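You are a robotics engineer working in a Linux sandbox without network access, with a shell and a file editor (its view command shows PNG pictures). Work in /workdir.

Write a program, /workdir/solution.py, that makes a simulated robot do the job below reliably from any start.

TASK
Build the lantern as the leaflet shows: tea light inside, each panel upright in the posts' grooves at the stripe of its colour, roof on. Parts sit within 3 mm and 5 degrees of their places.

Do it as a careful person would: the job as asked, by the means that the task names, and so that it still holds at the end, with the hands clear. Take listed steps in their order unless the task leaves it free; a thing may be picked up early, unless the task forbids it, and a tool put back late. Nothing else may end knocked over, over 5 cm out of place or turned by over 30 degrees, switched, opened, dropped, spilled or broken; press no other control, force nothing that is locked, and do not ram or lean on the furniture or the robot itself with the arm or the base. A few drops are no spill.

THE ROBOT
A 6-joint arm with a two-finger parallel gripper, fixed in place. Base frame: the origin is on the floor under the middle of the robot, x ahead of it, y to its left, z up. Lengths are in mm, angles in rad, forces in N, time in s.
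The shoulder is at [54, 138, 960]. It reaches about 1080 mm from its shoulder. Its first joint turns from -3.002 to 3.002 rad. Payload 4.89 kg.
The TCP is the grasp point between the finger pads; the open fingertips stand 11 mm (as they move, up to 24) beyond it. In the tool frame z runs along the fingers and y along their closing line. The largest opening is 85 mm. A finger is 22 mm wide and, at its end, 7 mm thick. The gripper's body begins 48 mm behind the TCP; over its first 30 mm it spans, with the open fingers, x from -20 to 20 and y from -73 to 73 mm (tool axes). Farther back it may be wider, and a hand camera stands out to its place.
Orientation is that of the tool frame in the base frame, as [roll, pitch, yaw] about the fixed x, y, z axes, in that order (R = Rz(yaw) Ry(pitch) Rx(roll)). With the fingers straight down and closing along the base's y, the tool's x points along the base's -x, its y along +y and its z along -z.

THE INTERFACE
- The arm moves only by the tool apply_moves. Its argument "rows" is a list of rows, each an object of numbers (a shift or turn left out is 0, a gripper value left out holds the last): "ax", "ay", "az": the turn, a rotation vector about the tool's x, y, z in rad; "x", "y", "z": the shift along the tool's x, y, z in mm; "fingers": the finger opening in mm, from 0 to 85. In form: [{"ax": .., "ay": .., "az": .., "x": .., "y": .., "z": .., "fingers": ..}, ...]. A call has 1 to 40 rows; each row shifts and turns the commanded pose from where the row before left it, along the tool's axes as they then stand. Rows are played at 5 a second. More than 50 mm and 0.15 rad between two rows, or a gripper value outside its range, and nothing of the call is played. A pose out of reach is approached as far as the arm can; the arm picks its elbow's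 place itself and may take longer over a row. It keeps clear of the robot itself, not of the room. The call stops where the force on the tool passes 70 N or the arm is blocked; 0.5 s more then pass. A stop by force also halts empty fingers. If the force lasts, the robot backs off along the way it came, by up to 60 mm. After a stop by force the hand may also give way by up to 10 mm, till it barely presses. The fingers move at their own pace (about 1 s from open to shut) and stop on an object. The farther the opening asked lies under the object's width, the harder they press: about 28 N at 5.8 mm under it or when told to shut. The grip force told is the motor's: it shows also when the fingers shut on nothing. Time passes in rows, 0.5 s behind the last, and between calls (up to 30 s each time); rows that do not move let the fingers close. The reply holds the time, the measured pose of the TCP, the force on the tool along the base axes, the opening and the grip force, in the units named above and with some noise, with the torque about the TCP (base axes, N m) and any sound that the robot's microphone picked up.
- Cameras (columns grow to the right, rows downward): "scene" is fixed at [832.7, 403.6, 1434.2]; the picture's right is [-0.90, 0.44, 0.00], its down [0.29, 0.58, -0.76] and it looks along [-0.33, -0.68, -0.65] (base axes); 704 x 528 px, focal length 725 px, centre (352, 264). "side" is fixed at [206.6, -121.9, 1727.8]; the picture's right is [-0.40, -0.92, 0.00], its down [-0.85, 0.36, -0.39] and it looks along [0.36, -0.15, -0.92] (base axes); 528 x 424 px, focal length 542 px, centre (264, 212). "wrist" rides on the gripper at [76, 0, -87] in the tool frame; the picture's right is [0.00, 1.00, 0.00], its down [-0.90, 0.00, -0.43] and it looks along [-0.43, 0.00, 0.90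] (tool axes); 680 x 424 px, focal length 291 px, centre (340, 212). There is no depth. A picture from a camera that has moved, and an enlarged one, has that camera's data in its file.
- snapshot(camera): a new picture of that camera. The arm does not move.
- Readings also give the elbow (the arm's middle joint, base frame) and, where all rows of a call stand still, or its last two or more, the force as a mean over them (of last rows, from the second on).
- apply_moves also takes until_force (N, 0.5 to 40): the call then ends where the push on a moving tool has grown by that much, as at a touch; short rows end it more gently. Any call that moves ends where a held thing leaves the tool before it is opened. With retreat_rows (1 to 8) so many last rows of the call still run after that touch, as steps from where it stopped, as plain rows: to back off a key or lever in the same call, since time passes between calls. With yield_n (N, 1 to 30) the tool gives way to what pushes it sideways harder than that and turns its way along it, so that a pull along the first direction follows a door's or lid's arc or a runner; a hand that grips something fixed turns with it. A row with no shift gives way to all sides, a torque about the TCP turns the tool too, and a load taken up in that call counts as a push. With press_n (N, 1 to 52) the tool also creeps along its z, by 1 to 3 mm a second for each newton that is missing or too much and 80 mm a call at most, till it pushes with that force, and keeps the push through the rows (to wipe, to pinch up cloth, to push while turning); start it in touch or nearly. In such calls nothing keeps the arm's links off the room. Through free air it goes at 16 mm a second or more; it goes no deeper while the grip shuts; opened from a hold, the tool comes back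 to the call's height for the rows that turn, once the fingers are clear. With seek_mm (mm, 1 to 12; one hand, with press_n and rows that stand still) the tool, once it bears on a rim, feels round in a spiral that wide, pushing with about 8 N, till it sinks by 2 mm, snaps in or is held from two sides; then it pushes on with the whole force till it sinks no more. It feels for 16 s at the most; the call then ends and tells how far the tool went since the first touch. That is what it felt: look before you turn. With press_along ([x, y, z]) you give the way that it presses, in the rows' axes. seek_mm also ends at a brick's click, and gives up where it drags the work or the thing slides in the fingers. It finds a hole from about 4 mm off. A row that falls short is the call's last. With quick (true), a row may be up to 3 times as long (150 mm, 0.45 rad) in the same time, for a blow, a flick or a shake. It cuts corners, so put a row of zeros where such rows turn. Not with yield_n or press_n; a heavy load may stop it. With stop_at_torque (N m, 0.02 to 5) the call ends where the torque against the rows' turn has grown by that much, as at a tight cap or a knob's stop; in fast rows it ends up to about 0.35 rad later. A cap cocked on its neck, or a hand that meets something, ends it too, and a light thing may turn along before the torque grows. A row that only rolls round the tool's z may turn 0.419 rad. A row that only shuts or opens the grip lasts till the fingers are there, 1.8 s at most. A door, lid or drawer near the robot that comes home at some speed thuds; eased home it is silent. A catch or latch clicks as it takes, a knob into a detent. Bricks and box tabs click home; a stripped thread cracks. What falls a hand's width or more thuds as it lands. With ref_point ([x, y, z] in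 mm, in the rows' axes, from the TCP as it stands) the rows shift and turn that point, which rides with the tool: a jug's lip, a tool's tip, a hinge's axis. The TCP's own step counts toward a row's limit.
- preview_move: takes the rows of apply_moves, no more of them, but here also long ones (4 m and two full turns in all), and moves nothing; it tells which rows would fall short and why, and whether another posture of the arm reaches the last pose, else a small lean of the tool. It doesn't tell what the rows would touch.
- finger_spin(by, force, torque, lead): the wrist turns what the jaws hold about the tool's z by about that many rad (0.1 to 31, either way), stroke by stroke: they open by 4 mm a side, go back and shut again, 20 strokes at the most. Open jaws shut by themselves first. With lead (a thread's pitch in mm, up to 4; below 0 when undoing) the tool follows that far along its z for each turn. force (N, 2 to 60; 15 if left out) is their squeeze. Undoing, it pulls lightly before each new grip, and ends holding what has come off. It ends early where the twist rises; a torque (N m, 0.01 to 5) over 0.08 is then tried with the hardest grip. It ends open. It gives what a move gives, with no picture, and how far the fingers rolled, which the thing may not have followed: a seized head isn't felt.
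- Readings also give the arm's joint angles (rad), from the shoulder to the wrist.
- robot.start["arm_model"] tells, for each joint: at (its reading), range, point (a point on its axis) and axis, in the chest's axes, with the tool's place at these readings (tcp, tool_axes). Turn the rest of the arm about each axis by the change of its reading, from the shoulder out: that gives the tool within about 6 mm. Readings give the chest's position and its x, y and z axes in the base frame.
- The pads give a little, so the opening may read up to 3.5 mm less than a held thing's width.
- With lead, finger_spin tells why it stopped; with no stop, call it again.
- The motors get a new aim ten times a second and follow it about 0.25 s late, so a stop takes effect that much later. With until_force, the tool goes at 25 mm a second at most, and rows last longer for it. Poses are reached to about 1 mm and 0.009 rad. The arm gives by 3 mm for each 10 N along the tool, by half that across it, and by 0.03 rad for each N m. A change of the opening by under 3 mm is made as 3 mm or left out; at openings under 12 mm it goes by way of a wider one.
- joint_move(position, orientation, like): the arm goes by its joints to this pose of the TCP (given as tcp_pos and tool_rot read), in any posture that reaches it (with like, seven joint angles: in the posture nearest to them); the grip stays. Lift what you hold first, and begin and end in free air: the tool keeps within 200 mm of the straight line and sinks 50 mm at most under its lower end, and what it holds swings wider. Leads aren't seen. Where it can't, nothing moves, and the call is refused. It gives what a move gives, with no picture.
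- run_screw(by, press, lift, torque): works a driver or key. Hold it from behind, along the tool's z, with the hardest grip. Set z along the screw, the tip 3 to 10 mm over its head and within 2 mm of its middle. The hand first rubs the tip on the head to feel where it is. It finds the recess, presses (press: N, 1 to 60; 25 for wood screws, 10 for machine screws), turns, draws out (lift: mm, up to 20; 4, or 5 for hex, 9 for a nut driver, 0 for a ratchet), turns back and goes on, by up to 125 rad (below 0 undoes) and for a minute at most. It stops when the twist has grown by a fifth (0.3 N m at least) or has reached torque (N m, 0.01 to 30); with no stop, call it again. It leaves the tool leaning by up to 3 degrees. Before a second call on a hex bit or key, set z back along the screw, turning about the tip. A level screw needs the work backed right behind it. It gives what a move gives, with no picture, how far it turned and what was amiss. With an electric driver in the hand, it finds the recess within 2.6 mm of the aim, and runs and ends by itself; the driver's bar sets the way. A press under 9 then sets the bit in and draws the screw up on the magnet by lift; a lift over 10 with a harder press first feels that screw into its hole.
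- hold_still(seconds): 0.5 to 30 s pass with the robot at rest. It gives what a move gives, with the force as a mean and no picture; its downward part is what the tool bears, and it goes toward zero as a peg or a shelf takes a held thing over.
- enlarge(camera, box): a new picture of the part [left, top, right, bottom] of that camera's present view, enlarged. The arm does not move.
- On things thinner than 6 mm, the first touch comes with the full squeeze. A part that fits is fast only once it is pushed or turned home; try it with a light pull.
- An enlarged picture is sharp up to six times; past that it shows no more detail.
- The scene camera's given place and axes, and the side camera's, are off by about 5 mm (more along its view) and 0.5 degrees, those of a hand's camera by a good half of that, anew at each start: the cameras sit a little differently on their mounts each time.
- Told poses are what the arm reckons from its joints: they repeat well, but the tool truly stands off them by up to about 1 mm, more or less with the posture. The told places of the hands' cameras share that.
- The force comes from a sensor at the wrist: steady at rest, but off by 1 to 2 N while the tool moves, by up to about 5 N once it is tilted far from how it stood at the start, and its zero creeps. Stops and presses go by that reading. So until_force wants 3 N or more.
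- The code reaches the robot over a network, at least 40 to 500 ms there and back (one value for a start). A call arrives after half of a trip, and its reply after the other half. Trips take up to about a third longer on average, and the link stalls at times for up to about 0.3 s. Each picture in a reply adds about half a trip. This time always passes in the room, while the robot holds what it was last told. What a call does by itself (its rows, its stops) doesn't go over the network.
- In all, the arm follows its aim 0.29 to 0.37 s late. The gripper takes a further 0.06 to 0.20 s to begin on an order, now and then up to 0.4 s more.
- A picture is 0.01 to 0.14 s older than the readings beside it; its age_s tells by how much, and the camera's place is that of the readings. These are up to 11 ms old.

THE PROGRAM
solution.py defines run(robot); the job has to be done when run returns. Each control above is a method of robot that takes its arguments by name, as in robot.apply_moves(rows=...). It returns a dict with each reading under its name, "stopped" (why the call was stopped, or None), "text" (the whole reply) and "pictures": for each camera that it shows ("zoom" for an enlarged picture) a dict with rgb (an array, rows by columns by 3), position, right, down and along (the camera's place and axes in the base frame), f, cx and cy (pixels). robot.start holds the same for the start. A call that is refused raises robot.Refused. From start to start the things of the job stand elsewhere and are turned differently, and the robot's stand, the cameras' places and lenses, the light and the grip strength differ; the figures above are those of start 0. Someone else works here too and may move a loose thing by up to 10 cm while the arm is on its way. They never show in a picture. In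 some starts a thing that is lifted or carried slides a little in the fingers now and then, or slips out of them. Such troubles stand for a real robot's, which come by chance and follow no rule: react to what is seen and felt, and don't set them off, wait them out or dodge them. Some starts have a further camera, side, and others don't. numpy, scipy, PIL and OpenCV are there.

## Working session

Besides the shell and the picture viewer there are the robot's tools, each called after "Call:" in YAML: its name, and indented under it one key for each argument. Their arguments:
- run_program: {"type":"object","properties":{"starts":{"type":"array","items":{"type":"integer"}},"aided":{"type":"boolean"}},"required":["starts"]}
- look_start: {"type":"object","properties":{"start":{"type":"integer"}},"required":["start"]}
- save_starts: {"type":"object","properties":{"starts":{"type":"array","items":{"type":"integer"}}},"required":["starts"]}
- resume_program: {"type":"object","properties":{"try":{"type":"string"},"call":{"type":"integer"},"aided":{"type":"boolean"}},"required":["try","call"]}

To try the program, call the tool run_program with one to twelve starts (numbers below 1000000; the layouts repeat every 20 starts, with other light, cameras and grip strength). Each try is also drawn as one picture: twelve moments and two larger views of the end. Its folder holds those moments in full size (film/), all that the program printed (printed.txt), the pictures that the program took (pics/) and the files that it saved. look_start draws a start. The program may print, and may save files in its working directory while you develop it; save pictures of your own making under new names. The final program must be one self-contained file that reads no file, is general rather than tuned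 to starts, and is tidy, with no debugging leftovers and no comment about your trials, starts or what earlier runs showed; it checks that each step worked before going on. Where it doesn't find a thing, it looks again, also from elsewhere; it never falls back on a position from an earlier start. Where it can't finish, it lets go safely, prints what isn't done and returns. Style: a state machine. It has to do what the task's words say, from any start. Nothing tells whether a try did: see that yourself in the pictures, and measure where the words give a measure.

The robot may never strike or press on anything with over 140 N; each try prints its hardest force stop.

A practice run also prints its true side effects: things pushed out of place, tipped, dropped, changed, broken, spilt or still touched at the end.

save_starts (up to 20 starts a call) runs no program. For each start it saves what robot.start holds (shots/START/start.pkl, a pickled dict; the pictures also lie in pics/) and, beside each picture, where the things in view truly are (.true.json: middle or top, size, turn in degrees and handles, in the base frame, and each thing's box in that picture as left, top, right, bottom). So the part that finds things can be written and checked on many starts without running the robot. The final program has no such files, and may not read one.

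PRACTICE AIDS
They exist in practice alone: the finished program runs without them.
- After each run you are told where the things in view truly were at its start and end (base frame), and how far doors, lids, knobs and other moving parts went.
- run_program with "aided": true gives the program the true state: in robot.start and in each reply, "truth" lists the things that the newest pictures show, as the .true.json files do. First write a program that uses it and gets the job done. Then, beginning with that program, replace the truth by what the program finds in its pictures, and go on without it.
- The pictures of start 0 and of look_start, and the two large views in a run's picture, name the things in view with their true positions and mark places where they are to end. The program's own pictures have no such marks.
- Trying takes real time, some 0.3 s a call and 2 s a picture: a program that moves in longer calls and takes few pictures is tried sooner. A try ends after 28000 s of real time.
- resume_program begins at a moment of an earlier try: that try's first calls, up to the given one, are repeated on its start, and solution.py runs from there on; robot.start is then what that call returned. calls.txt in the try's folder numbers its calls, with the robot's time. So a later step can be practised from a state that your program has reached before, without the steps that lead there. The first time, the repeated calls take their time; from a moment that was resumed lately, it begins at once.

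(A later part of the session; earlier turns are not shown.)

```bash
cd /workdir; cat src/e_job.py
```

```text
# ---------------------------------------------------------------- the parts

FINE = (1.2, 0.8, 0.5, 0.4)     # mm within which a close fit looks for edges, round by round


class Part:
    """A loose part. Grips are tool poses in its frame, seats its poses in the base's frame."""
    slot = None         # its pose in the holder, while it stands there
    pose = None         # its pose in the room, as last seen
    seat = None         # its pose in the lantern, once it is there
    colour = None
    alike = [np.eye(4)]     # the turns that leave it the same
    stand_off = 0       # how far it is held aside so that the lantern shows
    entry_point = (0, 0, 0)

    def measure(self, arm, guess, solids, rise=0):
        """The (quality, pose) of the part where it stands near the guess."""
        shot = arm.look(place(guess, self.shape.edges[:, 0]), 15)
        return measure(shot, self.shape, guess, 10, solids, rise)

    def measure_held(self, shot, gripped, pivot):
        """The (quality, pose) of the part in the fingers, where it may have slid and swung."""
        return best_of(fit([shot], self.shape, gripped, self.play, (2, 1.5, *FINE), pivot=pivot, start=start)
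                       for start in sweep(shot, self.shape, gripped, self.slips, 1.5, pivot=pivot, count=3))

    def way_in(self, seat):
        """The poses that lead from just over the seat's mouth into it."""
        return [lifted(seat, self.depth + 4)]


class TeaLight(Part):
    name, shape, width, opening, depth, view = "tea light", TEA_LIGHT, 38, 58, DECK - RECESS_FLOOR, 55
    alike = [upright(yaw=yaw) for yaw in np.arange(12) * np.pi / 6]
    grips = [downward(z=28)]
    slips = grid((-1.5, 0, 1.5), (-1, 0, 1), np.arange(-6, 16, 1.5), 0, np.linspace(-0.3, 0.3, 7), 0)
    play = (1, 1, 20, 0.004, 0.02, 0)

    def seats(self, lantern):
        return [lifted(turn, RECESS_FLOOR + 3) for turn in self.alike]


class Post(Part):
    name, shape, width, opening, depth, view = "post", POST, 18, 32, DECK - SOCKET_FLOOR, 58
    grips = [downward(z=POST_HEIGHT - 15, yaw=k * QUARTER, tilt=tilt) for k in range(4) for tilt in (0, 0.15, 0.3)]
    slips = grid((-1.5, 0, 1.5), (-0.8, 0, 0.8), np.arange(-12, 37, 1.5), 0, np.linspace(-0.24, 0.24, 41), 0)
    play = (1, 1, 20, 0.004, 0.1, 0.01)

    def seats(self, lantern):
        return lantern.free([side @ upright(-SOCKET, -SOCKET, SOCKET_FLOOR) for side in SIDES])

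    def measure(self, arm, guess, solids, rise=0):
        """Measures the post's head and tells from the notches in it which way the grooves face."""
        shot = arm.look(place(guess, grid((-9, 9), (-9, 9), (100, POST_HEIGHT))), 8)
        leans = np.linspace(-0.03, 0.03, 9)
        spread = (0.3, 0.3, rise, 0.01, 0.01, 0.02)
        start = sweep(shot, PLAIN_POST, guess, grid(0, 0, 0, leans, leans, 0), 1)[0]
        pose = fit([shot], PLAIN_POST, guess, spread, (1.5, *FINE), start=start)[1]
        notches = []
        for side in SIDES:
            middle, rim, notch = (shot.tone(place(pose @ side, grid(x, np.arange(-2, 2.1), POST_HEIGHT)))
                                  for x in (0.4, 2.8, 5.2))
            notches.append(min(length(notch - rim), length(notch - 2 * rim + middle)))
        side = SIDES[np.argmax(np.add(notches, np.roll(notches, -1)))]
        print("   notches", np.round(notches, 2))
        return fit([shot], POST, guess @ side, spread, FINE, start=pose @ side)


class Panel(Part):
    shape, width, opening, depth, view = PANEL, 3, 20, EAVES - DECK, 70
    alike = SIDES[::2]
    grips = [downward(z=PANEL_HEIGHT - 13)]
    slips = grid(np.arange(-4, 4.1, 0.5), 0, np.arange(-12, 36, 0.5), 0, np.linspace(-0.3, 0.3, 121), 0)
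    play = (3, 1, 20, 0.004, 0.1, 0.01)
    entry_point = (PANEL_HALF, 0, 0)

    @property
    def name(self):
        return f"{self.colour} panel"

    def seats(self, lantern):
        return [lantern.sides[self.colour] @ upright(SOCKET, 0, DECK, yaw) for yaw in (QUARTER, -QUARTER)]

    def measure(self, arm, guess, solids, rise=0):
        shot = arm.look(place(guess, grid((-PANEL_HALF, PANEL_HALF), 0, (100, PANEL_HEIGHT))), 8)
        if rise:
            offsets, spread = grid(0, 0, np.arange(-2, 12), 0, 0, 0), (0.3, 0.3, rise, 0.002, 0.003, 0.003)
        else:
            offsets = grid(np.arange(-3, 3.1), 0, 0, np.linspace(-0.08, 0.08, 25), 0, (-0.015, 0, 0.015))
            spread = (1.5, 0.5, 0, 0.04, 0.003, 0.02)
        return fit([shot], PANEL, guess, spread, FINE, start=sweep(shot, PANEL, guess, offsets, 1)[0])

    def measure_held(self, shot, gripped, pivot):
        gripped = fit([shot], PANEL, gripped, (0, 1, 0, 0.005, 0, 0.005), (1.5, 1, 0.7), pivot=pivot)[1]
        shifts, turns = self.slips[:, :3], self.slips[:, 3:]
        corners = np.array([(PANEL_HALF, 0, 0), (PANEL_HALF, 0, PANEL_HEIGHT), (-PANEL_HALF, 0, PANEL_HEIGHT)])
        costs = (shifts[:, 0] / 2.5) ** 2 + 0.01 * abs(shifts[:, 2]) + np.minimum(40 * abs(turns[:, 1]), 2)
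        start = trace_strip(shot, self.colour, corners, pivot @ frame(shifts, turns) @ inverse(pivot) @ gripped, costs)
        return fit([shot], PANEL, gripped, self.play, FINE, pivot=pivot, start=start)

    def way_in(self, seat):
        """One corner goes first and leans its post aside, which makes room for the other."""
        steps = [(-2, 4, 0.1), (-2, -4, 0.1), (1.7, -4, 0.1), (1.7, -7, 0), (0, -12, 0)]
        return [seat @ frame((PANEL_HALF + shift, 0, self.depth + height), (0, tilt, 0)) @ frame((-PANEL_HALF, 0, 0))
                for shift, height, tilt in steps]


class Roof(Part):
    name, shape, width, opening, depth, view = "roof", ROOF, 24, 46, 6, 85
    alike, stand_off = SIDES, 70
    grips = [downward(z=55, yaw=yaw) for yaw in (0, QUARTER / 2)]
    slips = grid(0, 0, np.arange(-4, 23, 2), 0, np.linspace(-0.2, 0.2, 11), np.linspace(-0.3, 0.3, 31))
    play = (2, 1, 20, 0.01, 0.1, 0.2)

    def seats(self, lantern):
        return [side @ upright(z=EAVES - self.depth) for side in SIDES]


class Lantern:
    """The base with the parts that are fitted so far."""

    def __init__(self, parts):
        self.parts, self.pose, self.sides = parts, None, {}

    @property
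    def shape(self):
        return combined(BASE, [(part.seat, part.shape) for part in self.parts if part.seat is not None])

    def free(self, seats):
        taken = [part.seat for part in self.parts if part.seat is not None]
        return [seat for seat in seats if all(gap(seat, other)[0] > 5 for other in taken)]


class Holder:
    """The holder with the parts that still stand in it."""

    def __init__(self, parts):
        self.parts, self.pose = parts, None

    @property
    def shape(self):
        return combined(HOLDER, [(part.slot, part.shape) for part in self.parts if part.slot is not None])


def matched_colours(shot, patches, solids=()):
    """One colour for each patch of points, all different, and the weakest match's share."""
    shares = np.nan_to_num([[shot.share(colour, patch, solids) for colour in COLOURS] for patch in patches])
    rows, columns = linear_sum_assignment(-shares)
    return [COLOURS[column] for column in columns], shares[rows, columns].min()


# ---------------------------------------------------------------- the job

GOOD_FIT = 0.55
SURVEY_HEIGHT, CARRY_HEIGHT, EMPTY_HEIGHT = 365, 280, 215       # of the tool, over the table


class Job:
    """A state machine: each state is a method that returns the next one."""

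    def __init__(self, robot):
        self.robot, self.arm = robot, Arm(robot)
        self.posts, self.panels = [Post() for _ in POST_SLOTS], [Panel() for _ in PANEL_SLOTS]
        for part, slot in zip(self.posts + self.panels, POST_SLOTS + PANEL_SLOTS):
            part.slot = slot
        self.parts = [TeaLight(), *self.posts, *self.panels, Roof()]
        self.lantern, self.holder = Lantern(self.parts), Holder(self.parts)
        self.table = self.part = self.seat = self.gripped = self.held = None
        self.troubles = 0

    def run(self):
        state = self.find_base
        while state:
            print(f"{self.arm.reading['t']:6.1f} {state.__name__} {self.part.name if self.part else ''}")
            try:
                state = state()
            except Trouble as trouble:
                print("TROUBLE", trouble)
                self.troubles += 1
                state = self.recover if self.troubles < 9 else None

    # -- finding things

    def solids(self, *without):
        things = [thing for thing in (self.lantern, self.holder) if thing.pose is not None and thing not in without]
        return [solid for thing in things for solid in carried(thing.pose, thing.shape.solids)]

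    def viewpoints(self, point, height):
        """Poses that overlook the table round a point."""
        home = upright(point[0], point[1], height, self.arm.homeward(point))
        for shift in [(70, 0), (-60, 170), (-60, -170), (170, 170), (170, -170), (-130, 0)]:
            spot = place(home, (*shift, 0))
            yield self.arm.within_reach(downward(*spot, self.arm.homeward(spot)))

    def spot(self, shot, shape, near, levels):
        """The pose of a thing that shows in this picture, checked in an enlarged one, or None."""
        cell = 3 if shape is TEA_LIGHT else 4
        candidates = [found for level in levels for found in search(shot, shape.pattern, level, near, 480, shape.yaws, cell)]
        for score, guess in sorted(candidates, key=lambda found: -found[0])[:3]:
            if score > 0.45:
                close = self.arm.look(place(guess, shape.edges[:, 0]), 30)
                quality, pose = measure(close, shape, guess, 24 if len(shape.yaws) > 10 else 12)
                if quality > GOOD_FIT:
                    return pose
        return None

    def find(self, thing):
        near = origin(self.lantern.pose if thing.pose is None else thing.pose)
        for viewpoint in self.viewpoints(near, self.table + SURVEY_HEIGHT):
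            self.arm.travel(viewpoint, self.table + CARRY_HEIGHT)
            thing.pose = self.spot(self.arm.look(), thing.shape, near, [self.table])
            if thing.pose is not None:
                return
        raise Trouble("not found")

    # -- states

    def find_base(self):
        start = origin(self.arm.aim)
        levels = start[2] - np.arange(150, 451, 30)
        scene = Shot(self.robot.snapshot(camera="scene")["pictures"]["scene"])
        found = [search(scene, BASE.pattern, level, self.arm.root + (480, 0, 0), 640, BASE.yaws, 4, 1)[0] for level in levels]
        scores = np.array([score for score, _ in found])
        near = np.mean([origin(pose) for score, pose in found if score > scores.max() - 0.05], axis=0)
        height = max(start[2], near[2] + SURVEY_HEIGHT)
        for viewpoint in self.viewpoints(near, height):
            self.arm.travel(viewpoint, height)
            shot = self.arm.look()
            self.arm.wood = shot.wood_chroma()
            found = [search(shot, BASE.pattern, level, near, 400, BASE.yaws, 3, 1)[0] for level in levels]
            found = sorted(found, key=lambda item: -item[0])[:3]
            if found[0][0] > 0.6:
                close = self.arm.look(place(found[0][1], BASE.edges[:, 0]), 30)
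                quality, pose = best_of(measure(close, BASE, guess, 10, rise=30) for _, guess in found)
                if quality > GOOD_FIT:
                    self.lantern.pose, self.table = pose, pose[2, 3]
                    return self.calibrate
        raise Trouble("the base is not to be seen")

    def calibrate(self):
        """Finds how the hand camera sits from views of the base at several angles."""
        arm, base = self.arm, self.lantern.pose
        deck, shots = place(base, (0, 0, DECK)), []
        for yaw, roll, pitch in [(-1.75, 0, 0), (0, 0.38, 0), (0, 0, -0.42), (0, 0, 0), (0, -0.38, 0), (1.75, 0, 0)]:
            view = downward(*deck, arm.homeward(deck) + yaw) @ frame(turn=(roll, pitch, 0)) @ frame((15, 0, -150))
            arm.travel(view, self.table)
            shots.append(arm.look(place(base, BASE.edges[:, 0]), 25))
            base = measure(shots[-1], BASE, base, 16, rise=3)[1] if len(shots) == 1 else base
        mount = arm.mount
        for reaches in [(8, 6, 4, 3, 2), (1.5, 1, 0.7, 0.5, 0.5)]:
            for shot in shots:
                shot.eye = shot.told @ mount
            views = [(shot, shot.sees(place(base, BASE.edges[:, 0]))) for shot in shots]

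            def model(x):
                return moved(base @ frame(x[:3], x[3:6]), BASE.edges), [s.eye @ frame(x[6:9], x[9:]) for s in shots]

            x, quality = adjust(views, model, [10, 10, 10, 0, 0, 0.03, 3, 3, 3, 0.006, 0.006, 0.006], reaches)
            base, mount = base @ frame(x[:3], x[3:6]), mount @ frame(x[6:9], x[9:])
        colours, share = matched_colours(shots[3], [place(base @ side, STRIPE) for side in SIDES])
        print("calib", quality, origin(base), colours, share)
        if quality < 0.8 or share < 0.5:
            raise Trouble("the base does not look as it should")
        arm.mount, self.lantern.pose, self.table = mount, base, base[2, 3]
        self.lantern.sides = dict(zip(colours, SIDES))
        return self.survey

    def survey(self):
        """Finds the holder and which colour each panel in it has."""
        self.find(self.holder)
        middle = origin(self.holder.pose)
        view = downward(*middle[:2], self.table + CARRY_HEIGHT, self.arm.homeward(middle)) @ frame((30, 0, 0))
        self.arm.travel(self.arm.within_reach(view), self.table + CARRY_HEIGHT)
        shape = self.holder.shape
        shot = self.arm.look(place(self.holder.pose, shape.edges[:, 0]), 15)
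        quality, self.holder.pose = measure(shot, shape, self.holder.pose, 12)
        faces = grid(np.arange(-36, 37, 6), (-1.5, 1.5), (103, 107))
        colours, share = matched_colours(shot, [place(self.holder.pose @ panel.slot, faces) for panel in self.panels],
                                         self.solids())
        print("holder", quality, colours, share)
        if quality < GOOD_FIT or share < 0.3:
            raise Trouble("the holder does not look as it should")
        for panel, colour in zip(self.panels, colours):
            panel.colour = colour
        return self.choose

    def choose(self):
        """Takes up the next part in the leaflet's order, the farthest post first."""
        def order(part):
            if isinstance(part, Post):
                return 1, -length(origin(self.holder.pose @ part.slot) - self.arm.root)
            if isinstance(part, Panel):
                return 2, COLOURS.index(part.colour)
            return 0 if isinstance(part, TeaLight) else 3, 0

        self.part = min((part for part in self.parts if part.seat is None), key=order, default=None)
        return self.approach if self.part else self.finish

    def plan(self, part):
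        """The easiest (pose, grip, seat) for a part that the arm reaches with room for the hand."""
        arm, height = self.arm, self.table + CARRY_HEIGHT
        loose = [other for other in self.parts if other.slot is not None and other is not part]
        solids = self.solids(self.holder) + [solid for other in loose
                                             for solid in carried(self.holder.pose @ other.slot, other.shape.solids)]
        takes = [(part.pose @ turn, grip) for turn in part.alike for grip in part.grips]
        takes = [(pose, grip, min(clearance(pose @ grip, part.opening, solids), 20)) for pose, grip in takes]

        def effort(option):
            (pose, grip, room), seat = option
            taking, giving = pose @ grip, self.lantern.pose @ seat @ grip
            return abs(arm.roll(taking)) + 0.4 * abs(arm.roll(giving)) + 3 * (np.pi - lean_of(taking)) - 0.3 * room

        for (pose, grip, _), seat in sorted(product(takes, part.seats(self.lantern)), key=effort):
            ends = pose @ grip, self.lantern.pose @ seat @ grip
            tops = [lifted(end, height - end[2, 3]) for end in ends]
            if isinstance(part, (Roof, TeaLight)):
                tops[0] = lifted(ends[0], 40)
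            if arm.reaches(*ends, *tops):
                return pose, grip, seat
        raise Trouble("the part is out of reach")

    def approach(self):
        """Goes over the part and measures it from close by."""
        arm, part = self.arm, self.part
        if part.slot is not None:
            part.pose = self.holder.pose @ part.slot
        elif part.pose is None:
            self.find(part)
        pose, grip, _ = self.plan(part)
        arm.travel(arm.within_reach(lifted(pose @ grip, part.view)), self.table + EMPTY_HEIGHT, part.opening)
        if part.slot is not None:
            quality, self.holder.pose = measure(arm.look(), self.holder.shape, self.holder.pose, 8)
            print("   holder", round(quality, 2))
            if quality < 0.45:
                print("MOVED")
                self.find(self.holder)
                return self.approach
            part.pose = self.holder.pose @ part.slot
        quality, part.pose = part.measure(arm, part.pose, self.solids())
        print("   part", round(quality, 2), origin(part.pose), round(lean_of(part.pose), 3))
        if quality > GOOD_FIT:
            return self.grasp
        if part.slot is not None:
            raise Trouble("the part is not where it was")
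        print("MOVED")
        self.find(part)
        return self.approach

    def grasp(self):
        arm, part = self.arm, self.part
        part.pose, grip, self.seat = self.plan(part)
        tool = part.pose @ grip
        if gap(arm.aim, tool)[1] > 0.1:
            arm.travel(lifted(tool, part.view), self.table + EMPTY_HEIGHT)
        arm.move(part.pose @ frame((0, 0, part.view - 12)) @ grip)
        if not arm.feel(tool, force=8):
            raise Trouble("the fingers met something")
        arm.grip(0)
        print("   width", arm.width, arm.reading["finger_force"])
        if not max(part.width - 3.5, 1) < arm.width < part.width + 1.5:
            raise Trouble("the fingers missed the part")
        miss = inverse(arm.pose) @ tool
        self.gripped = self.held = frame(origin(miss) * (1, 0, 1), turn_of(miss) * (0, 1, 0)) @ inverse(grip)
        part.slot = None
        if not arm.feel(part.pose @ frame((0, 0, 24)) @ grip, force=15):
            raise Trouble("the part does not come free")
        return self.carry

    def holding(self, pose):
        """The tool pose that puts the held part at this pose."""
        return pose @ inverse(self.held)

    def over_seat(self, height):
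        return self.holding(lifted(self.lantern.pose @ self.seat, self.part.depth + height))

    def carry(self):
        """Takes the part over its seat, clear of everything that stands on the way."""
        arm, part = self.arm, self.part
        over = self.over_seat(0) @ frame((-part.stand_off, 0, 0))
        lift = 110 if isinstance(part, TeaLight) and not self.crosses_holder(over) else EAVES + 35
        height = self.table + lift + origin(inverse(self.held))[2]
        arm.move(arm.within_reach(lifted(arm.aim, height - arm.aim[2, 3])), lifted(over, height - over[2, 3]))
        return self.lower

    def crosses_holder(self, goal):
        way = np.linspace(origin(self.arm.aim), origin(goal), 20)
        return np.linalg.norm((way - origin(self.holder.pose))[:, :2], axis=1).min() < 230

    def measure_held(self):
        """Measures how the part sits in the fingers, where it may have slid and swung."""
        arm, part = self.arm, self.part
        points, pose = part.shape.edges[:, 0], arm.pose @ self.held
        shot = arm.look(np.vstack([place(pose, points), place(lifted(pose, -20), points)]), 10)
        pivot = downward(*place(shot.tool, (0, 0, 8)), yaw_of(shot.tool))
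        gripped = shot.tool @ self.gripped
        quality, pose = part.measure_held(shot, gripped, pivot)
        change = inverse(pivot) @ pose @ inverse(gripped) @ pivot
        print("   held", round(quality, 2), origin(change).round(2), turn_of(change).round(3), "SLID" * (gap(inverse(shot.tool) @ pose, self.held)[0] > 2.5))
        if quality < 0.4:
            raise Trouble("the part does not sit in the fingers as it did")
        self.held = inverse(shot.tool) @ pose

    def measure_lantern(self):
        """Measures the lantern under the held part; tells whether it is still there."""
        arm, lantern = self.arm, self.lantern
        shot = arm.look(place(lantern.pose, lantern.shape.edges[:, 0]), 10)
        covers = carried(shot.tool @ self.held, self.part.shape.solids)
        quality, pose = measure(shot, lantern.shape, lantern.pose, 6, covers)
        entry = place(lifted(self.seat, self.part.depth), self.part.entry_point)
        edges = lantern.shape.edges
        local = fit([shot], lantern.shape._replace(edges=edges[np.linalg.norm(edges[:, 0] - entry, axis=1) < 25]), pose, (1, 1, 0, 0, 0, 0), FINE, covers)
        print("   lantern", round(quality, 2), (origin(pose) - origin(lantern.pose)).round(2), "local", round(local[0], 2), (origin(local[1]) - origin(pose)).round(2))
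        if quality > 0.45:
            lantern.pose = pose
        return quality > 0.45

    def lower(self):
        """Brings the part down to a little over its seat."""
        self.measure_held()
        if not self.measure_lantern():
            raise Trouble("MOVED the lantern is not where it was")
        self.arm.move(self.over_seat(32))
        if not self.arm.feel(self.over_seat(14), force=6):
            raise Trouble("the part met something")
        return self.insert

    def insert(self):
        arm, part = self.arm, self.part
        self.measure_held()
        if not self.measure_lantern():
            raise Trouble("MOVED the lantern is not where it was")
        seat = self.lantern.pose @ self.seat
        first, *further = map(self.holding, part.way_in(seat))
        if not arm.feel(first, force=6):
            raise Trouble("the part met something")
        point = place(self.held, part.entry_point)
        print("   over", (place(arm.pose, point) - place(first, point)).round(2))
        arm.trim(point)
        if further:
            free = arm.feel(*further, force=6, pace=3)
            print("   entered", free, origin(inverse(seat) @ arm.pose @ self.held).round(2), arm.reading["force"], arm.reading["ft_torque"])
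            if not (free and self.sits_as_held()):
                raise Trouble("the part does not enter")
        free = arm.feel(self.holding(lifted(seat, -0.5)), force=6, pace=4)
        left = origin(inverse(seat) @ arm.pose @ self.held)
        print("   in", free, left.round(2), arm.reading["force"])
        if left[2] > 2.5:
            raise Trouble("the part does not go in")
        return self.release

    def sits_as_held(self):
        """Tells whether the held panel's top is still where it was in the fingers."""
        arm, part = self.arm, self.part
        shot = arm.look(place(arm.pose @ self.held, part.shape.edges[:, 0]), 10)
        pose = shot.tool @ self.held
        pivot = downward(*place(shot.tool, (0, 0, 8)), yaw_of(shot.tool))
        ends = Shape(np.concatenate([lines([(x, -1.2, PANEL_HEIGHT), (x, 1.2, PANEL_HEIGHT)], 0.25) for x in (-PANEL_HALF, PANEL_HALF)]), [])
        quality, seen = fit([shot], ends, pose, (0, 0, 1, 0, 0.01, 0), FINE, pivot=pivot)
        change = inverse(pivot) @ seen @ inverse(pose) @ pivot
        print("   sits", round(quality, 2), origin(change).round(2), turn_of(change).round(3))
        return quality > 0.6

    def recover(self):
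        arm = self.arm
        if self.part is None or arm.width < 1 or arm.reading["finger_force"] < 5:
            self.arm.move(self.arm.within_reach(lifted(self.arm.aim, 100)))
            arm.look()
            self.robot.snapshot(camera="scene")
            return None
        if self.over_seat(14)[2, 3] > arm.aim[2, 3] - 25:
            arm.move(lifted(arm.aim, max(self.over_seat(20)[2, 3] - arm.aim[2, 3], 10)))
        return self.lower

    def release(self):
        """Lets go, draws back and looks whether the part sits in its place."""
        arm, part = self.arm, self.part
        arm.grip(part.opening)
        above = lifted(arm.aim, part.view)
        arm.move(above, *[above @ frame((0, 45, 0))] * isinstance(part, Panel))
        if isinstance(part, TeaLight):
            self.seat = lifted(self.seat, -3)
        guess = self.lantern.pose @ self.seat
        quality, pose = part.measure(arm, guess, self.solids(), rise=3)
        print("   check", round(quality, 2), origin(inverse(guess) @ pose).round(2), turn_of(inverse(guess) @ pose).round(3))
        part.seat = self.seat
        return self.choose

    def finish(self):
        self.arm.move(self.arm.within_reach(lifted(self.arm.aim, 60)))
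        print("The lantern is built.")


def run(robot):
    Job(robot).run()
```

```bash
cd /workdir; ls dev runs shots | head -120; cat dev/hook.py dev/lib.py dev/replay.py dev/v.py dev/show.py dev/h3.py dev/h4.py dev/h5.py dev/p3.py
```

```text
dev:
a1.py
b1.py
c1.py
calls.py
e_job_old.txt
h1.py
h2.py
h3.py
h4.py
h5.py
h6.py
held.pkl
held2.pkl
hook.py
ims.pkl
layouts.py
lib.py
m1.py
m2.py
m3.py
m4.py
m5.py
mont.py
p1.py
p2.py
p3.py
p4.py
posts.pkl
replay.py
s1.py
show.py
strips.py
v.py
x1.py
x2.py
x3.py
x4.py
x5.py
x6.py
x7.py
xlib.py

runs:
002_start3
003_start0
004_start0
005_start0
006_start0
007_start0
008_start3
009_start20
009_start21
009_start22
009_start23
009_start24
009_start25
009_start26
009_start27
009_start28
009_start29
010_start0
010_start3
011_start0
012_start0
012_start1
012_start2
012_start3
012_start4
012_start5
013_start1
014_start0
015_start0
016_start0
016_start1
016_start3

shots:
0
1
10
11
12
13
14
15
16
17
18
19
2
3
4
5
6
7
8
9


# ======== dev hook
import pickle as _pk, traceback as _tb, os as _os
_LOG=[];_FITS=[]
class _Rec:
    def __init__(s,r): s._r=r; s.start=r.start; s.Refused=r.Refused; s.n=0
    def __getattr__(s,k):
        f=getattr(s._r,k)
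        def g(**kw):
            r=f(**kw); s.n+=1; _LOG.append((k,kw,r))
            if r.get('stopped'): print('   [%d] STOP'%s.n,r['stopped'].split(';')[0][:110].replace('the force on the tool changed by as much as was asked','touch'),r.get('force'),r.get('grip_width'))
            for key in r:
                if key not in _KEYS and 'times;' not in key and not key.startswith('stopped'): print('   [%d] KEY'%s.n,key,str(r[key])[:200])
            return r
        return g
_KEYS={'taken','mean force','t','tcp_pos','tool_rot','force','ft_torque','grip_width','finger_force','joint angles','chest position','chest axes','stopped','text','pictures','elbow','truth',"joints allow a turn about the tool's z of"}
_run=run
def run(robot):
    np.set_printoptions(suppress=True,linewidth=200,precision=3)
    import io,contextlib
    out=io.StringIO()
    with contextlib.redirect_stdout(out):
        try: _run(_Rec(robot))
        except Exception: print(_tb.format_exc()[-900:])
    open('out.txt','w').write(out.getvalue()); print(out.getvalue().splitlines()[-1][:200])
    _pk.dump((dict(robot.start),_LOG),open('log.pkl','wb'))
import pickle,glob,sys,time
sys.path.insert(0,'/workdir/dev')
exec(''.join(open(f).read() for f in sorted(glob.glob('/workdir/src/[a-e]_*.py'))))
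from mont import mont
from layouts import layout
np.set_printoptions(suppress=True,linewidth=200,precision=3)
def tp(t,z=None): return upright(*t['centre'][:2],t['foot_top_z'][0] if z is None else z,np.radians(t['yaw']))
def draw(im,sh,pts,col=(255,0,0),r=1):
    for u in sh.project(pts):
        if np.all(np.abs(u)<5000):
            if r: cv2.circle(im,tuple(np.rint(u).astype(int).tolist()),r,col,-1)
            elif 0<=u[0]<im.shape[1]-1 and 0<=u[1]<im.shape[0]-1: im[int(round(u[1])),int(round(u[0]))]=col
    return im
"""replay(run) feeds a try's logged replies to the present code and records every fit."""
exec(open('/workdir/dev/lib.py').read())
class End(Exception): pass
class Replay:
    class Refused(Exception): pass
    def __init__(s,run):
        s.start,s.log=pickle.load(open(f'/workdir/runs/{run}/log.pkl','rb')); s.n=0
    def __getattr__(s,k):
        def g(**kw):
            if s.n>=len(s.log) or s.log[s.n][0]!=k: raise End(f'call {s.n+1} {k}')
            s.n+=1; return s.log[s.n-1][2]
        return g
FITS=[];_fit=fit;ROBOT=[None]
def fit(shots,shape,guess,spread,reaches,solids=(),pivot=None,start=None):
    q,p=_fit(shots,shape,guess,spread,reaches,solids,pivot,start);guess=guess if start is None else start
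    FITS.append(dict(call=ROBOT[0].n if ROBOT[0] else 0,shots=shots,shape=shape,guess=guess,spread=spread,reaches=reaches,solids=solids,pivot=pivot,q=q,pose=p)); return q,p
def replay(run,quiet=True):
    import io,contextlib
    FITS.clear();ROBOT[0]=r=Replay(run);job=Job(r)
    with contextlib.redirect_stdout(io.StringIO() if quiet else sys.stdout):
        try: job.run()
        except (End,Trouble) as e: print('replay ended',repr(e))
    return job
def overlay(f,guess=False,k=0,gamma=.7):
    sh=f['shots'][k];im=(255*(sh.rgb/255)**gamma).astype(np.uint8)
    pts=f['shape'].edges[:,0];seen=sh.sees(place(f['guess'],pts),[*f['solids'],*carried(f['guess'],f['shape'].solids)])
    if guess: draw(im,sh,place(f['guess'],pts[seen]),(0,255,255))
    draw(im,sh,place(f["pose"],pts[seen]),r=0 if f["shape"] is PANEL else 1)
    cv2.putText(im,'%d q%.2f'%(f['call'],f['q']),(4,20),0,.7,(0,255,0),2);return im
def best_fits(calls=None):
    out={}
    for f in FITS:
        if calls is None or f['call'] in calls:
            if f['call'] not in out or f['q']>=out[f['call']]['q']: out[f['call']]=f
    return list(out.values())
if __name__=='__main__':
    replay(sys.argv[1],len(sys.argv)>2)
    if len(sys.argv)>2:
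        fs=best_fits([int(a) for a in sys.argv[2:]]);mont([overlay(f,True) for f in fs],'/workdir/pics/a.png',min(2 if len(fs)<5 else 3,len(fs)),1 if len(fs)<5 else .8)
"""v.py RUN:call ... -> overlays of the best fits of those calls (negative: counted from the last fit)"""
exec(open('/workdir/dev/replay.py').read().split("if __name__")[0])
ims=[];cur=None
for a in sys.argv[1:]:
    run,cs=a.split(':')
    replay(run);B=best_fits()
    for c in map(int,cs.split(',')):
        f=B[c] if c<0 else [b for b in B if b['call']==c][0]
        ims.append(overlay(f,True))
n=len(ims);mont(ims,'/workdir/pics/a.png',min(n,2 if n<5 else 3),1 if n<5 else .8)
import sys,re
# compact view of a run's out.txt: one line per part
txt=open(f'/workdir/runs/{sys.argv[1]}/out.txt').read().splitlines()
pat=sys.argv[2] if len(sys.argv)>2 else ''
out=[];cur=''
for l in txt:
    m=re.match(r'\s*([\d.]+) ([a-z_]+) ?(.*)',l)
    if m:
        if m[2] in('approach','recover','find_base','finish'): out.append(cur);cur=f'{float(m[1]):.0f} {m[2].upper()[:3]} {m[3]}:'
        continue
    l=re.sub(r'\s+',' ',l.strip()).replace('[ ','[').replace(' ]',']');l=re.sub(r'(?<![\d])-?0\.(?!\d)','0',l);l=re.sub(r'(?<![\d])0\.','.',l)
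    cur+=' '+l+';'
out.append(cur)
for l in out:
    if re.search(pat,l): print(l[:int(sys.argv[3]) if len(sys.argv)>3 else 900])
"""adds the held-part pictures of runs (made with the present call sequence) to dev/held2.pkl"""
exec(open('/workdir/dev/replay.py').read().split("if __name__")[0])
import os
D=pickle.load(open('dev/held2.pkl','rb')) if os.path.exists('dev/held2.pkl') else []
_mh=Job.measure_held
def mh(s):
    try: return _mh(s)
    finally:
        sh=[f for f in FITS if f['pivot'] is not None][-1]['shots'][0]
        D.append(dict(run=run,n=ROBOT[0].n,kind=type(s.part).__name__,colour=s.part.colour,nom=s.gripped,held=s.held,sh={k:v for k,v in sh.__dict__.items() if k not in('chroma','colours')}))
Job.measure_held=mh
for run in sys.argv[1:]: replay(run)
for d in D: d['sh']['rgb']=d['sh']['rgb'].astype(np.float16)
pickle.dump(D,open('dev/held2.pkl','wb'));print(len(D))
exec(open('/workdir/dev/lib.py').read())
def load(kind):
    out=[]
    for f in ('held','held2'):
        for d in pickle.load(open(f'dev/{f}.pkl','rb')):
            if d['kind']!=kind or d.get('tag')=='lifted': continue
            sh=Shot.__new__(Shot);sh.__dict__.update(d['sh']);sh.rgb=sh.rgb.astype(np.float32);d['sh']=sh
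            sh.covers[0]=carried(sh.tool,[block(14,42,-130,-50)])[0]
            if f=='held' and kind=='Panel':
                nom=d['nom'].copy();nom[1,3]=0;nom[:3,:3]=nom[:3,:3].round();d['nom']=nom@upright(yaw=0 if nom[0,0]>0 else np.pi)
            out.append(d)
    return out
def strip(d,poses=()):
    sh=d['sh'];c=int(sh.project(place(sh.tool,(40,0,20)))[0]);im=(255*(sh.rgb/255)**.6).astype(np.uint8)
    for p in poses:
        for u in sh.project(place(p,[(40.5,0,0),(40.5,0,109),(-40.5,0,109)])): cv2.line(im,(c+14,int(round(u[1]))),(c+24,int(round(u[1]))),(255,0,0),1)
    im=cv2.resize(im[:,c-24:c+24],None,fx=1.25,fy=1.6,interpolation=cv2.INTER_CUBIC);cv2.putText(im,str(d['i']),(0,670),0,.5,(0,255,255),1);return im
if __name__=='__main__':
    D=load('Panel')
    for i,d in enumerate(D): d['i']=i
    mont([strip(d) for d in D],'pics/a.png',30);print(len(D))
exec(open('/workdir/dev/h4.py').read().split("if __name__")[0])
D=load(sys.argv[1]);ims=[];line=''
for i,d in enumerate(D):
    if i<int(sys.argv[2]): continue
    d['i']=i;sh=d['sh'];part=eval(sys.argv[1])();part.colour=d['colour']
    pivot=downward(*place(sh.tool,(0,0,8)),yaw_of(sh.tool))
    g=sh.tool@d['nom'];t0=time.time()
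    q,p=part.measure_held(sh,g,pivot)
    ch=inverse(pivot)@p@inverse(g)@pivot
    line+='%2d: %.2f %4.1f %4.1f %4.0f'%(i,q,ch[0,3],ch[2,3],turn_of(ch)[1]*1000)+(' %4.0f'%(turn_of(ch)[2]*1000))*(sys.argv[1]=='Roof')+' |'+'\n'*(i%5==4)
    if sys.argv[1]=='Panel': ims.append(strip(d,[p]))
print(line,time.time()-t0)
if ims: mont(ims,'pics/a.png',30)
exec(open('/workdir/dev/replay.py').read().split("if __name__")[0])
D=pickle.load(open('dev/posts.pkl','rb'))
BARE=Shape(np.concatenate([all_round(lines([(8,3.4,126),(8,8,126),(3.4,8,126)],1.2)),
  all_round(lines([(9,2.4,122),(9,9,122),(2.4,9,122)],1.5)),uprights(grid((-9,9),(-9,9)),2,122,4)]),POST.solids)
def tone(sh,p): return np.log(sample(sh.rgb,sh.project(p)[None])[0]+12).mean(0)
ims=[]
for d in D:
    if 'zoom' not in d: continue
    sh=Shot(d['zoom'],d['mount'],d['wood'])
    tops=[place(d['holder']@s,(0,0,126)) for s in POST_SLOTS]
    k=np.argmin([length(sh.project(t)-sh.size/2) for t in tops]);guess=d['holder']@POST_SLOTS[k]
    leans=np.linspace(-.03,.03,9)
    guess=sweep(sh,BARE,guess,grid(0,0,0,leans,leans,0),1)[0]
    q,p=fit([sh],BARE,guess,(.3,.3,.5,.01,.01,.02),(1.5,1.2,.8,.5,.4))
    steps=[]
    for side in SIDES:
        n=tone(sh,place(p@side,grid((5,5.7,6.4),(-1.5,0,1.5),126)))
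        refs=[tone(sh,place(p@side,pts)) for pts in (grid((2,2.8),(-1.5,0,1.5),126),grid((5,6.4),(-5.5,-4.5,4.5,5.5),126))]
        steps.append(min(length(n-r) for r in refs))
    sc=[steps[j]+steps[(j+1)%4] for j in range(4)];j=int(np.argmax(sc))
    print(d['run'],d['n'],k,round(q,2),np.round(steps,2),j*90,'OK' if j*90==[0,180,0,90][k] else 'WRONG')
```

View /workdir/start0/pics/000_scene.png

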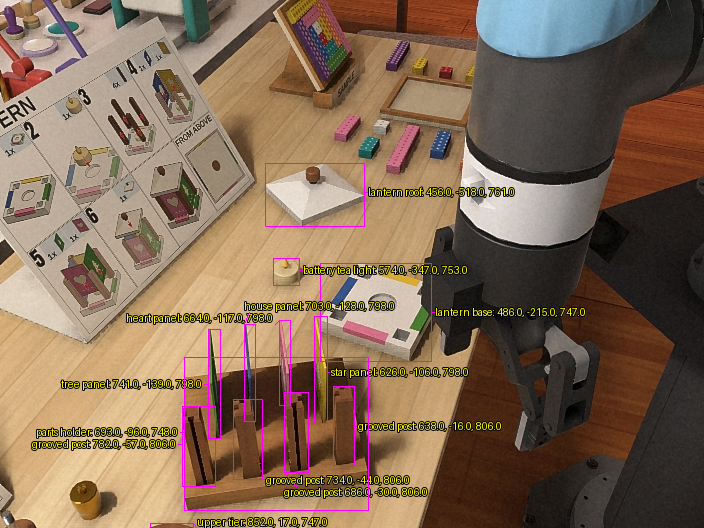

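```bash
cd /workdir; for r in 012_start0 012_start1 012_start2 012_start4 013_start1 014_start0 015_start0; do echo == $r; python3 dev/show.py $r 'tea' 420 2>/dev/null| head -2; done; echo; python3 dev/show.py 016_start1 '' 520; cat dev/layouts.py
```

```text
== 012_start0
37 APP tea light: part .845360824742268 [574.399 -349.465 735.899] .0; width 36.4 27.1 [.657 -.168 33.601]; held lifted .81 [.38 -.52 .76] [.002 -.012 0] 36.4; held top .83 [.26 -.07 -.29] [0 -.013 0] 36.4; held across .79 [.14 -.02 -.01] [0 -.009 0] 36.4; held over .84 [-.04 .01 .21] [0 .001 0] 36.4; lantern .96 [-.07 .05 -.26]; over [.16 -.68 13.4]; in True [-.03 -.72 -.2] [-.7, .2, 3.5]; check .890625 [.11 -.48 1.
== 012_start1
38 APP tea light: part .8958333333333334 [340.602 -391.263 735.15] .0; width 35.6 39.6 [.7 .335 33.549]; held lifted .45 [-.64 -.17 .29] [0 -.001 0] 35.6; held top .63 [3.63 -.1 1.83] [.001 -.218 0] 35.6 SLID; held across .71 [.05 .01 .14] [0 -.001 0] 35.6; held over .71 [.02 -.03 -.09] [0 .002 0] 35.6; lantern .99 [-.09 .03 -.39]; over [.12 .35 14.56]; [40] STOP stopped in row 6: touch [.5, -.8, .4] 35.6; in False [
== 012_start2
37 APP tea light: part .8541666666666666 [328.086 -289.727 735.708] .0; width 36.3 21.5 [.601 .085 33.59]; held lifted .87 [.51 -.38 .39] [.001 -.028 0] 36.3; held top .84 [.01 -.05 .05] [0 0 0] 36.3; held across .81 [.08 -.03 -.04] [0 -.006 0] 36.3; held over .83 [-.04 -.01 .15] [0 .002 0] 36.3; lantern 1.0 [.15 -.07 -.28]; over [-.42 -.38 13.94]; [41] STOP stopped in row 6: touch [.3, -.4, .7] 36.3; in False [-.26 
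== 012_start4
36 APP tea light: part .8854166666666666 [636.469 -345.462 736.214] .0; width 36.5 37.9 [-.033 .162 33.686]; held lifted .67 [.39 -.56 -.32] [.002 -.013 0] 36.5; held top .84 [-.19 -.16 .82] [0 -.019 0] 36.5; held across .76 [.21 -.04 -.24] [0 -.003 0] 36.5; held over .86 [.07 -.02 3.77] [0 .008 0] 36.0 SLID; lantern .99 [-.1 -.03 -.27]; over [-.06 .55 13.44]; in True [.2 0 -.07] [-.3, .4, 3.1]; check .890625 [.68 -.
== 013_start1
== 014_start0
== 015_start0


0 FIN : calib .9804421768707483 [457.413 -317.918 735.746] ['pink', 'green', 'yellow', 'blue'] 1.0; holder .7006369426751592 ['yellow', 'pink', 'blue', 'green'] .9878036975860596;
41 APP tea light: part .78 [340.497 -391.251 735.746] .0; width 36.1 39.6; held .58 [-.35 .23 .5] [0 -.006 0]; lantern 1.0 [-.13 -.05 0] local 1.0 [.07 .06 0]; held .54 [-.33 -.07 .53] [0 -.005 0]; lantern .97 [.03 .07 0] local .94 [-.01 .02 0]; over [.26 -.18 -.63]; in True [-.17 -.24 1.37] [.2, -2.3, 3.5]; check .73 [-1.08 1.24 -1.31] [0 0 0];
72 APP post: holder .66; notches [.04 1.58 .82 .02]; part .85 [751.751 -140.098 743.746] .003; width 18.0 44.4; held .88 [-.52 -.04 .96] [.001 0 .005]; lantern .94 [.1 -.58 0] local 1.0 [-.06 .06 0]; held .89 [-.45 -.07 .96] [.001 .001 .003]; lantern .96 [-.32 .56 0] local 1.0 [.03 .04 0]; over [-.27 .02 .05]; in True [.02 -.07 .55] [.2, -.6, .1]; notches [1.91 .49 .2 .11]; check .81 [-.04 .14 -.92] [-.002 -.004 -.012];
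104 APP post: holder .62; notches [1.44 1.65 .01 .03]; part .81 [731.656 -94.145 743.746] .002; width 18.0 44.7; held .84 [-.84 -.01 .34] [.002 0 .001]; lantern .91 [.43 .74 0] local 1.0 [0 .03 0]; held .8 [-.82 -.01 .33] [.001 .001 .001]; lantern .84 [-.12 0 0] local .95 [-.01 .02 0]; over [.17 -.37 -.23]; in True [.23 .3 .17] [-.3, -1.3, .2]; notches [1.21 1.9 .02 .34]; check .95 [-.04 -.01 -.66] [.001 .001 -.001];
135 APP post: holder .74; notches [.01 .21 .76 1.08]; part .78 [711.817 -48.303 743.746] .002; width 18.0 45.2; held .91 [-.63 -.08 3.1] [0 .001 .003] SLID; lantern .89 [.6 -.24 0] local 1.0 [-.02 -.04 0]; held .88 [-.55 -.05 2.98] [0 0 .002]; lantern .92 [-.29 -.02 0] local .95 [.07 .01 0]; over [.43 -.24 .02]; in True [-.17 -.67 -.38] [-.5, -1.0, 1.3]; notches [.28 .35 .04 .01]; check .92 [.22 .02 -.71] [-.002 .002 -.008];
166 APP post: holder .74; notches [2.87 3.1 .01 0]; part .88 [691.05 -2.206 743.746] .001; width 18.0 43.7; held .92 [-.54 -.06 .55] [-.001 -.001 .001]; lantern .88 [.71 .59 0] local 1.0 [.07 -.1 0]; held .88 [-.65 -.02 .72] [-.001 0 .001]; lantern .83 [-.19 -.14 0] local .92 [.07 -.05 0]; over [.5 -.13 -.02]; in True [-.33 .4 -.52] [-.4, -.7, .4]; notches [.43 1.18 .01 .03]; check .88 [.01 -.11 -.52] [.001 .001 -.004];
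200 APP yellow panel: holder .72; part .76 [615.277 -52.062 743.749] .027; width 2.9 39.5; held .77 [-.02 -.08 .91] [.001 -.003 .006]; lantern .9 [-.25 .33 0] local .81 [.07 .09 0]; held .8 [.02 -.06 .78] [.001 -.003 .005]; lantern .92 [-.04 -.04 0] local .83 [.09 .09 0]; over [.56 -.11 .7]; entered True [-.33 .83 97.08] [-.5, -.1, .0] [.03, -.07, -.01]; sits 1.0 [0 0 .08] [0 .001 0]; in True [-.73 .82 -.82] [-.6, -1.2, .8]; check .55 [-.01 -.03 -1.14] [0 0 .001];
242 APP blue panel: holder .8; part .75 [647.497 -125.27 743.742] .033; width 2.9 39.0; held .71 [-.7 -.02 1.18] [0 .001 .006]; lantern .82 [.56 .04 0] local .9 [.21 .21 0]; held .75 [.53 -.07 -.04] [-.001 .016 .004] SLID; lantern .88 [-.09 .09 0] local .75 [.12 .23 0]; over [-.42 0 -.57]; entered True [-.61 -.36 98.17] [-.5, .0, .3] [.01, -.09, .01]; sits 1.0 [0 0 .01] [0 -.001 0]; [157] STOP stopped in row 25: touch [-.4, -.2, 1.1] 2.9; in False [.19 -.75 .57] [-.4, -.2, 1.1]; check .64 [-.3 -.26 -1.14] [.001 -.0
282 APP pink panel: holder .73; part .78 [631.351 -88.65 743.747] .035; width 2.9 39.7; held .76 [-.19 -.09 .74] [.001 -.003 .005]; lantern .81 [.52 -.01 0] local .83 [-.08 -.03 0]; held .79 [1.27 -.04 -.63] [-.001 .017 .005] SLID; lantern .82 [-.08 -.02 0] local .82 [-.14 .02 0]; over [-.17 -.19 .03]; entered True [.25 -.47 98.07] [-.1, -.1, .2] [.03, -.02, -.01]; sits 1.0 [0 0 .04] [0 -.001 0]; [178] STOP stopped in row 25: touch [-.7, .4, .7] 2.9; in False [.34 .23 .88] [-.7, .4, .7]; check .51 [-.14 -.15 -1.46]
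323 APP green panel: holder .82; part .66 [663.873 -162.709 743.736] .037; width 2.9 39.6; held .7 [-.71 .46 -5.54] [0 .103 0] SLID; lantern .75 [-.34 .02 0] local .77 [.03 .17 0]; [193] STOP stopped in row 3: touch [-.6, .2, 1.6] 2.9; TROUBLE the part met something;
346 REC green panel: held .61 [.08 .47 .35] [0 .193 -.001] SLID; lantern .79 [.04 -.16 0] local .88 [.03 .21 0]; [198] STOP stopped in row 4: touch [-.5, .1, 1.4] 2.9; TROUBLE the part met something;
352 REC green panel: held .59 [-.06 .17 20.05] [.002 .024 -.001] SLID; lantern .73 [.08 -.08 0] local .88 [.03 .15 0]; held .75 [-.68 -.05 26.7] [0 -.008 .002] SLID; lantern .78 [.08 .05 0] local .8 [-.05 .23 0]; over [-.32 .64 -.66]; entered True [-.6 .75 98.33] [-.6, -.3, .3] [.06, -.1, -.02]; sits .5 [0 0 0] [0 .002 0]; TROUBLE the part does not enter;
365 REC green panel: held .7 [-.08 .15 26.81] [0 -.007 -.002]; lantern .78 [.03 .08 0] local .82 [-.07 .24 0]; held .71 [-.27 .07 27.] [0 -.004 -.003]; lantern .77 [.05 -.11 0] local .85 [-.01 .21 0]; over [.23 -.8 .59]; entered True [-.09 -.85 97.63] [-.1, .0, .1] [-.01, -.02, -.01]; sits .8 [0 0 .02] [0 0 0]; in True [-.2 -.44 -.97] [-.3, -.1, -.3]; check .49 [.04 -.03 -1.84] [0 .001 -.001];
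389 APP roof: part .99 [465.923 -625.257 735.746] .0; width .0 32.7; TROUBLE the fingers missed the part;
405 REC roof:
import json,glob,numpy as np,pickle
def layout(s):
    T={}
    for f in glob.glob(f'shots/{s}/**/*.true.json',recursive=True):
        j=json.load(open(f)); j=j['things'] if isinstance(j,dict) else j
        for t in j: T[(t['name'],tuple(t['centre']))]=t
    return list(T.values())
if __name__=='__main__':
  for s in range(20):
    T=layout(s)
    r=lambda t:int(np.hypot(t['centre'][0]-60,t['centre'][1]))
    g=lambda n:sorted(r(t) for t in T if n in t['name'])
    H=[t for t in T if t['name']=='parts holder' or 'panel' in t['name']]
    H=H[0] if H else None
    az=np.degrees(np.arctan2(H['centre'][1],H['centre'][0]-60)) if H else 0
    tall=sorted({(t['name'],t['foot_top_z'][1]) for t in T if t['foot_top_z'][1]>800 and 'panel' not in t['name'] and 'post' not in t['name'] and 'lantern leaflet' not in t['name']})
    print(s,'base',g('lantern base'),'tea',g('tea light'),'roof',g('lantern roof'),'posts',g('grooved post'),'panels',g(' panel'),'yaw-az',int((H['yaw']-az+180)%360-180) if H else None, 'tcp',pickle.load(open(f'shots/{s}/start.pkl','rb'))['tcp_pos'],tall)
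```

```bash
cd /workdir; cat dev/a1.py | head -40; python3 dev/layouts.py | cut -c1-260
```

```text
exec(open('/workdir/dev/lib.py').read())
st,log=pickle.load(open(f'runs/{sys.argv[1]}/log.pkl','rb'))
P=lambda r:frame(r["tcp_pos"], Rotation.from_euler("xyz", r["tool_rot"]).as_rotvec())
aim=P(st)
for i,(k,kw,r) in enumerate(log,1):
    if k!='apply_moves': continue
    a0=aim
    for row in kw['rows']: aim=aim@frame([row.get(c,0) for c in 'xyz'],[row.get('a'+c,0) for c in 'xyz'])
    if r['stopped']: aim=P(r)
    e=inverse(aim)@P(r)
    if int(sys.argv[2])<=i<=int(sys.argv[3]): print(i,len(kw['rows']),kw.get('until_force','-'),(origin(aim)-origin(a0)).round(1),'err',origin(e).round(2),turn_of(e).round(4)*1000,'foot',place(e,(0,0,111))[:2].round(2),'STOP'*bool(r['stopped']))
0 base [477] tea [620] roof [652] posts [578, 626, 675, 724] panels [575, 615, 655, 695] yaw-az -95 tcp [605.9, 155.7, 1050.8] []
1 base [508] tea [480] roof [744] posts [630, 651, 677, 704] panels [555, 575, 598, 622] yaw-az -147 tcp [414.4, -184.4, 1024.5] []
2 base [506] tea [394] roof [608] posts [661, 691, 723, 757] panels [598, 625, 653, 683] yaw-az -135 tcp [623.7, -22.9, 1067.2] []
3 base [595] tea [529] roof [714] posts [785, 828, 873, 917] panels [755, 791, 828, 865] yaw-az -112 tcp [631.8, 115.5, 1005.7] []
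4 base [546] tea [670] roof [782] posts [750, 796, 842, 889] panels [730, 768, 807, 845] yaw-az -107 tcp [290.9, -344.0, 978.6] []
5 base [570] tea [554] roof [767] posts [669, 720, 770, 820] panels [689, 730, 769, 808] yaw-az -82 tcp [554.9, -82.2, 1086.7] []
6 base [575] tea [564] roof [742] posts [705, 723, 743, 765] panels [625, 641, 659, 678] yaw-az -155 tcp [407.2, -187.1, 1037.6] []
7 base [432] tea [356] roof [578] posts [539, 586, 634, 681] panels [529, 568, 608, 647] yaw-az -99 tcp [604.9, -220.7, 986.1] []
8 base [524] tea [450] roof [680] posts [584, 628, 674, 721] panels [562, 599, 638, 677] yaw-az -106 tcp [410.1, -208.3, 987.0] []
9 base [546] tea [504] roof [709] posts [728, 769, 811, 854] panels [689, 725, 760, 796] yaw-az -118 tcp [386.5, -400.1, 992.1] []
10 base [599] tea [386] roof [644] posts [696, 741, 786, 832] panels [673, 710, 749, 787] yaw-az -108 tcp [472.0, -302.1, 1064.7] []
11 base [606] tea [589] roof [731] posts [735, 773, 811, 850] panels [687, 718, 752, 785] yaw-az -126 tcp [380.4, -317.5, 1078.5] []
12 base [688] tea [568] roof [893] posts [723, 762, 802, 843] panels [679, 712, 747, 781] yaw-az -121 tcp [561.3, -293.2, 1035.8] []
13 base [699] tea [539] roof [728] posts [770, 799, 829, 862] panels [705, 731, 758, 786] yaw-az -138 tcp [423.1, -385.9, 1045.1] []
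14 base [593] tea [473] roof [724] posts [780, 804, 829, 858] panels [707, 729, 752, 776] yaw-az -146 tcp [466.8, -392.8, 1018.8] []
15 base [593] tea [370] roof [643] posts [609, 657, 706, 754] panels [602, 642, 681, 721] yaw-az -98 tcp [612.1, 96.2, 1023.2] []
16 base [494] tea [539] roof [736] posts [600, 634, 669, 707] panels [545, 576, 607, 640] yaw-az -128 tcp [223.7, -377.7, 1008.0] []
17 base [440] tea [293] roof [542] posts [652, 684, 718, 753] panels [592, 621, 651, 681] yaw-az -133 tcp [375.6, 291.1, 1075.7] []
18 base [524] tea [359] roof [575] posts [666, 692, 720, 752] panels [596, 621, 646, 674] yaw-az -141 tcp [569.0, -114.8, 991.6] []
19 base [535] tea [530] roof [740] posts [638, 671, 707, 744] panels [583, 612, 644, 675] yaw-az -129 tcp [588.1, 170.4, 980.2] []
```

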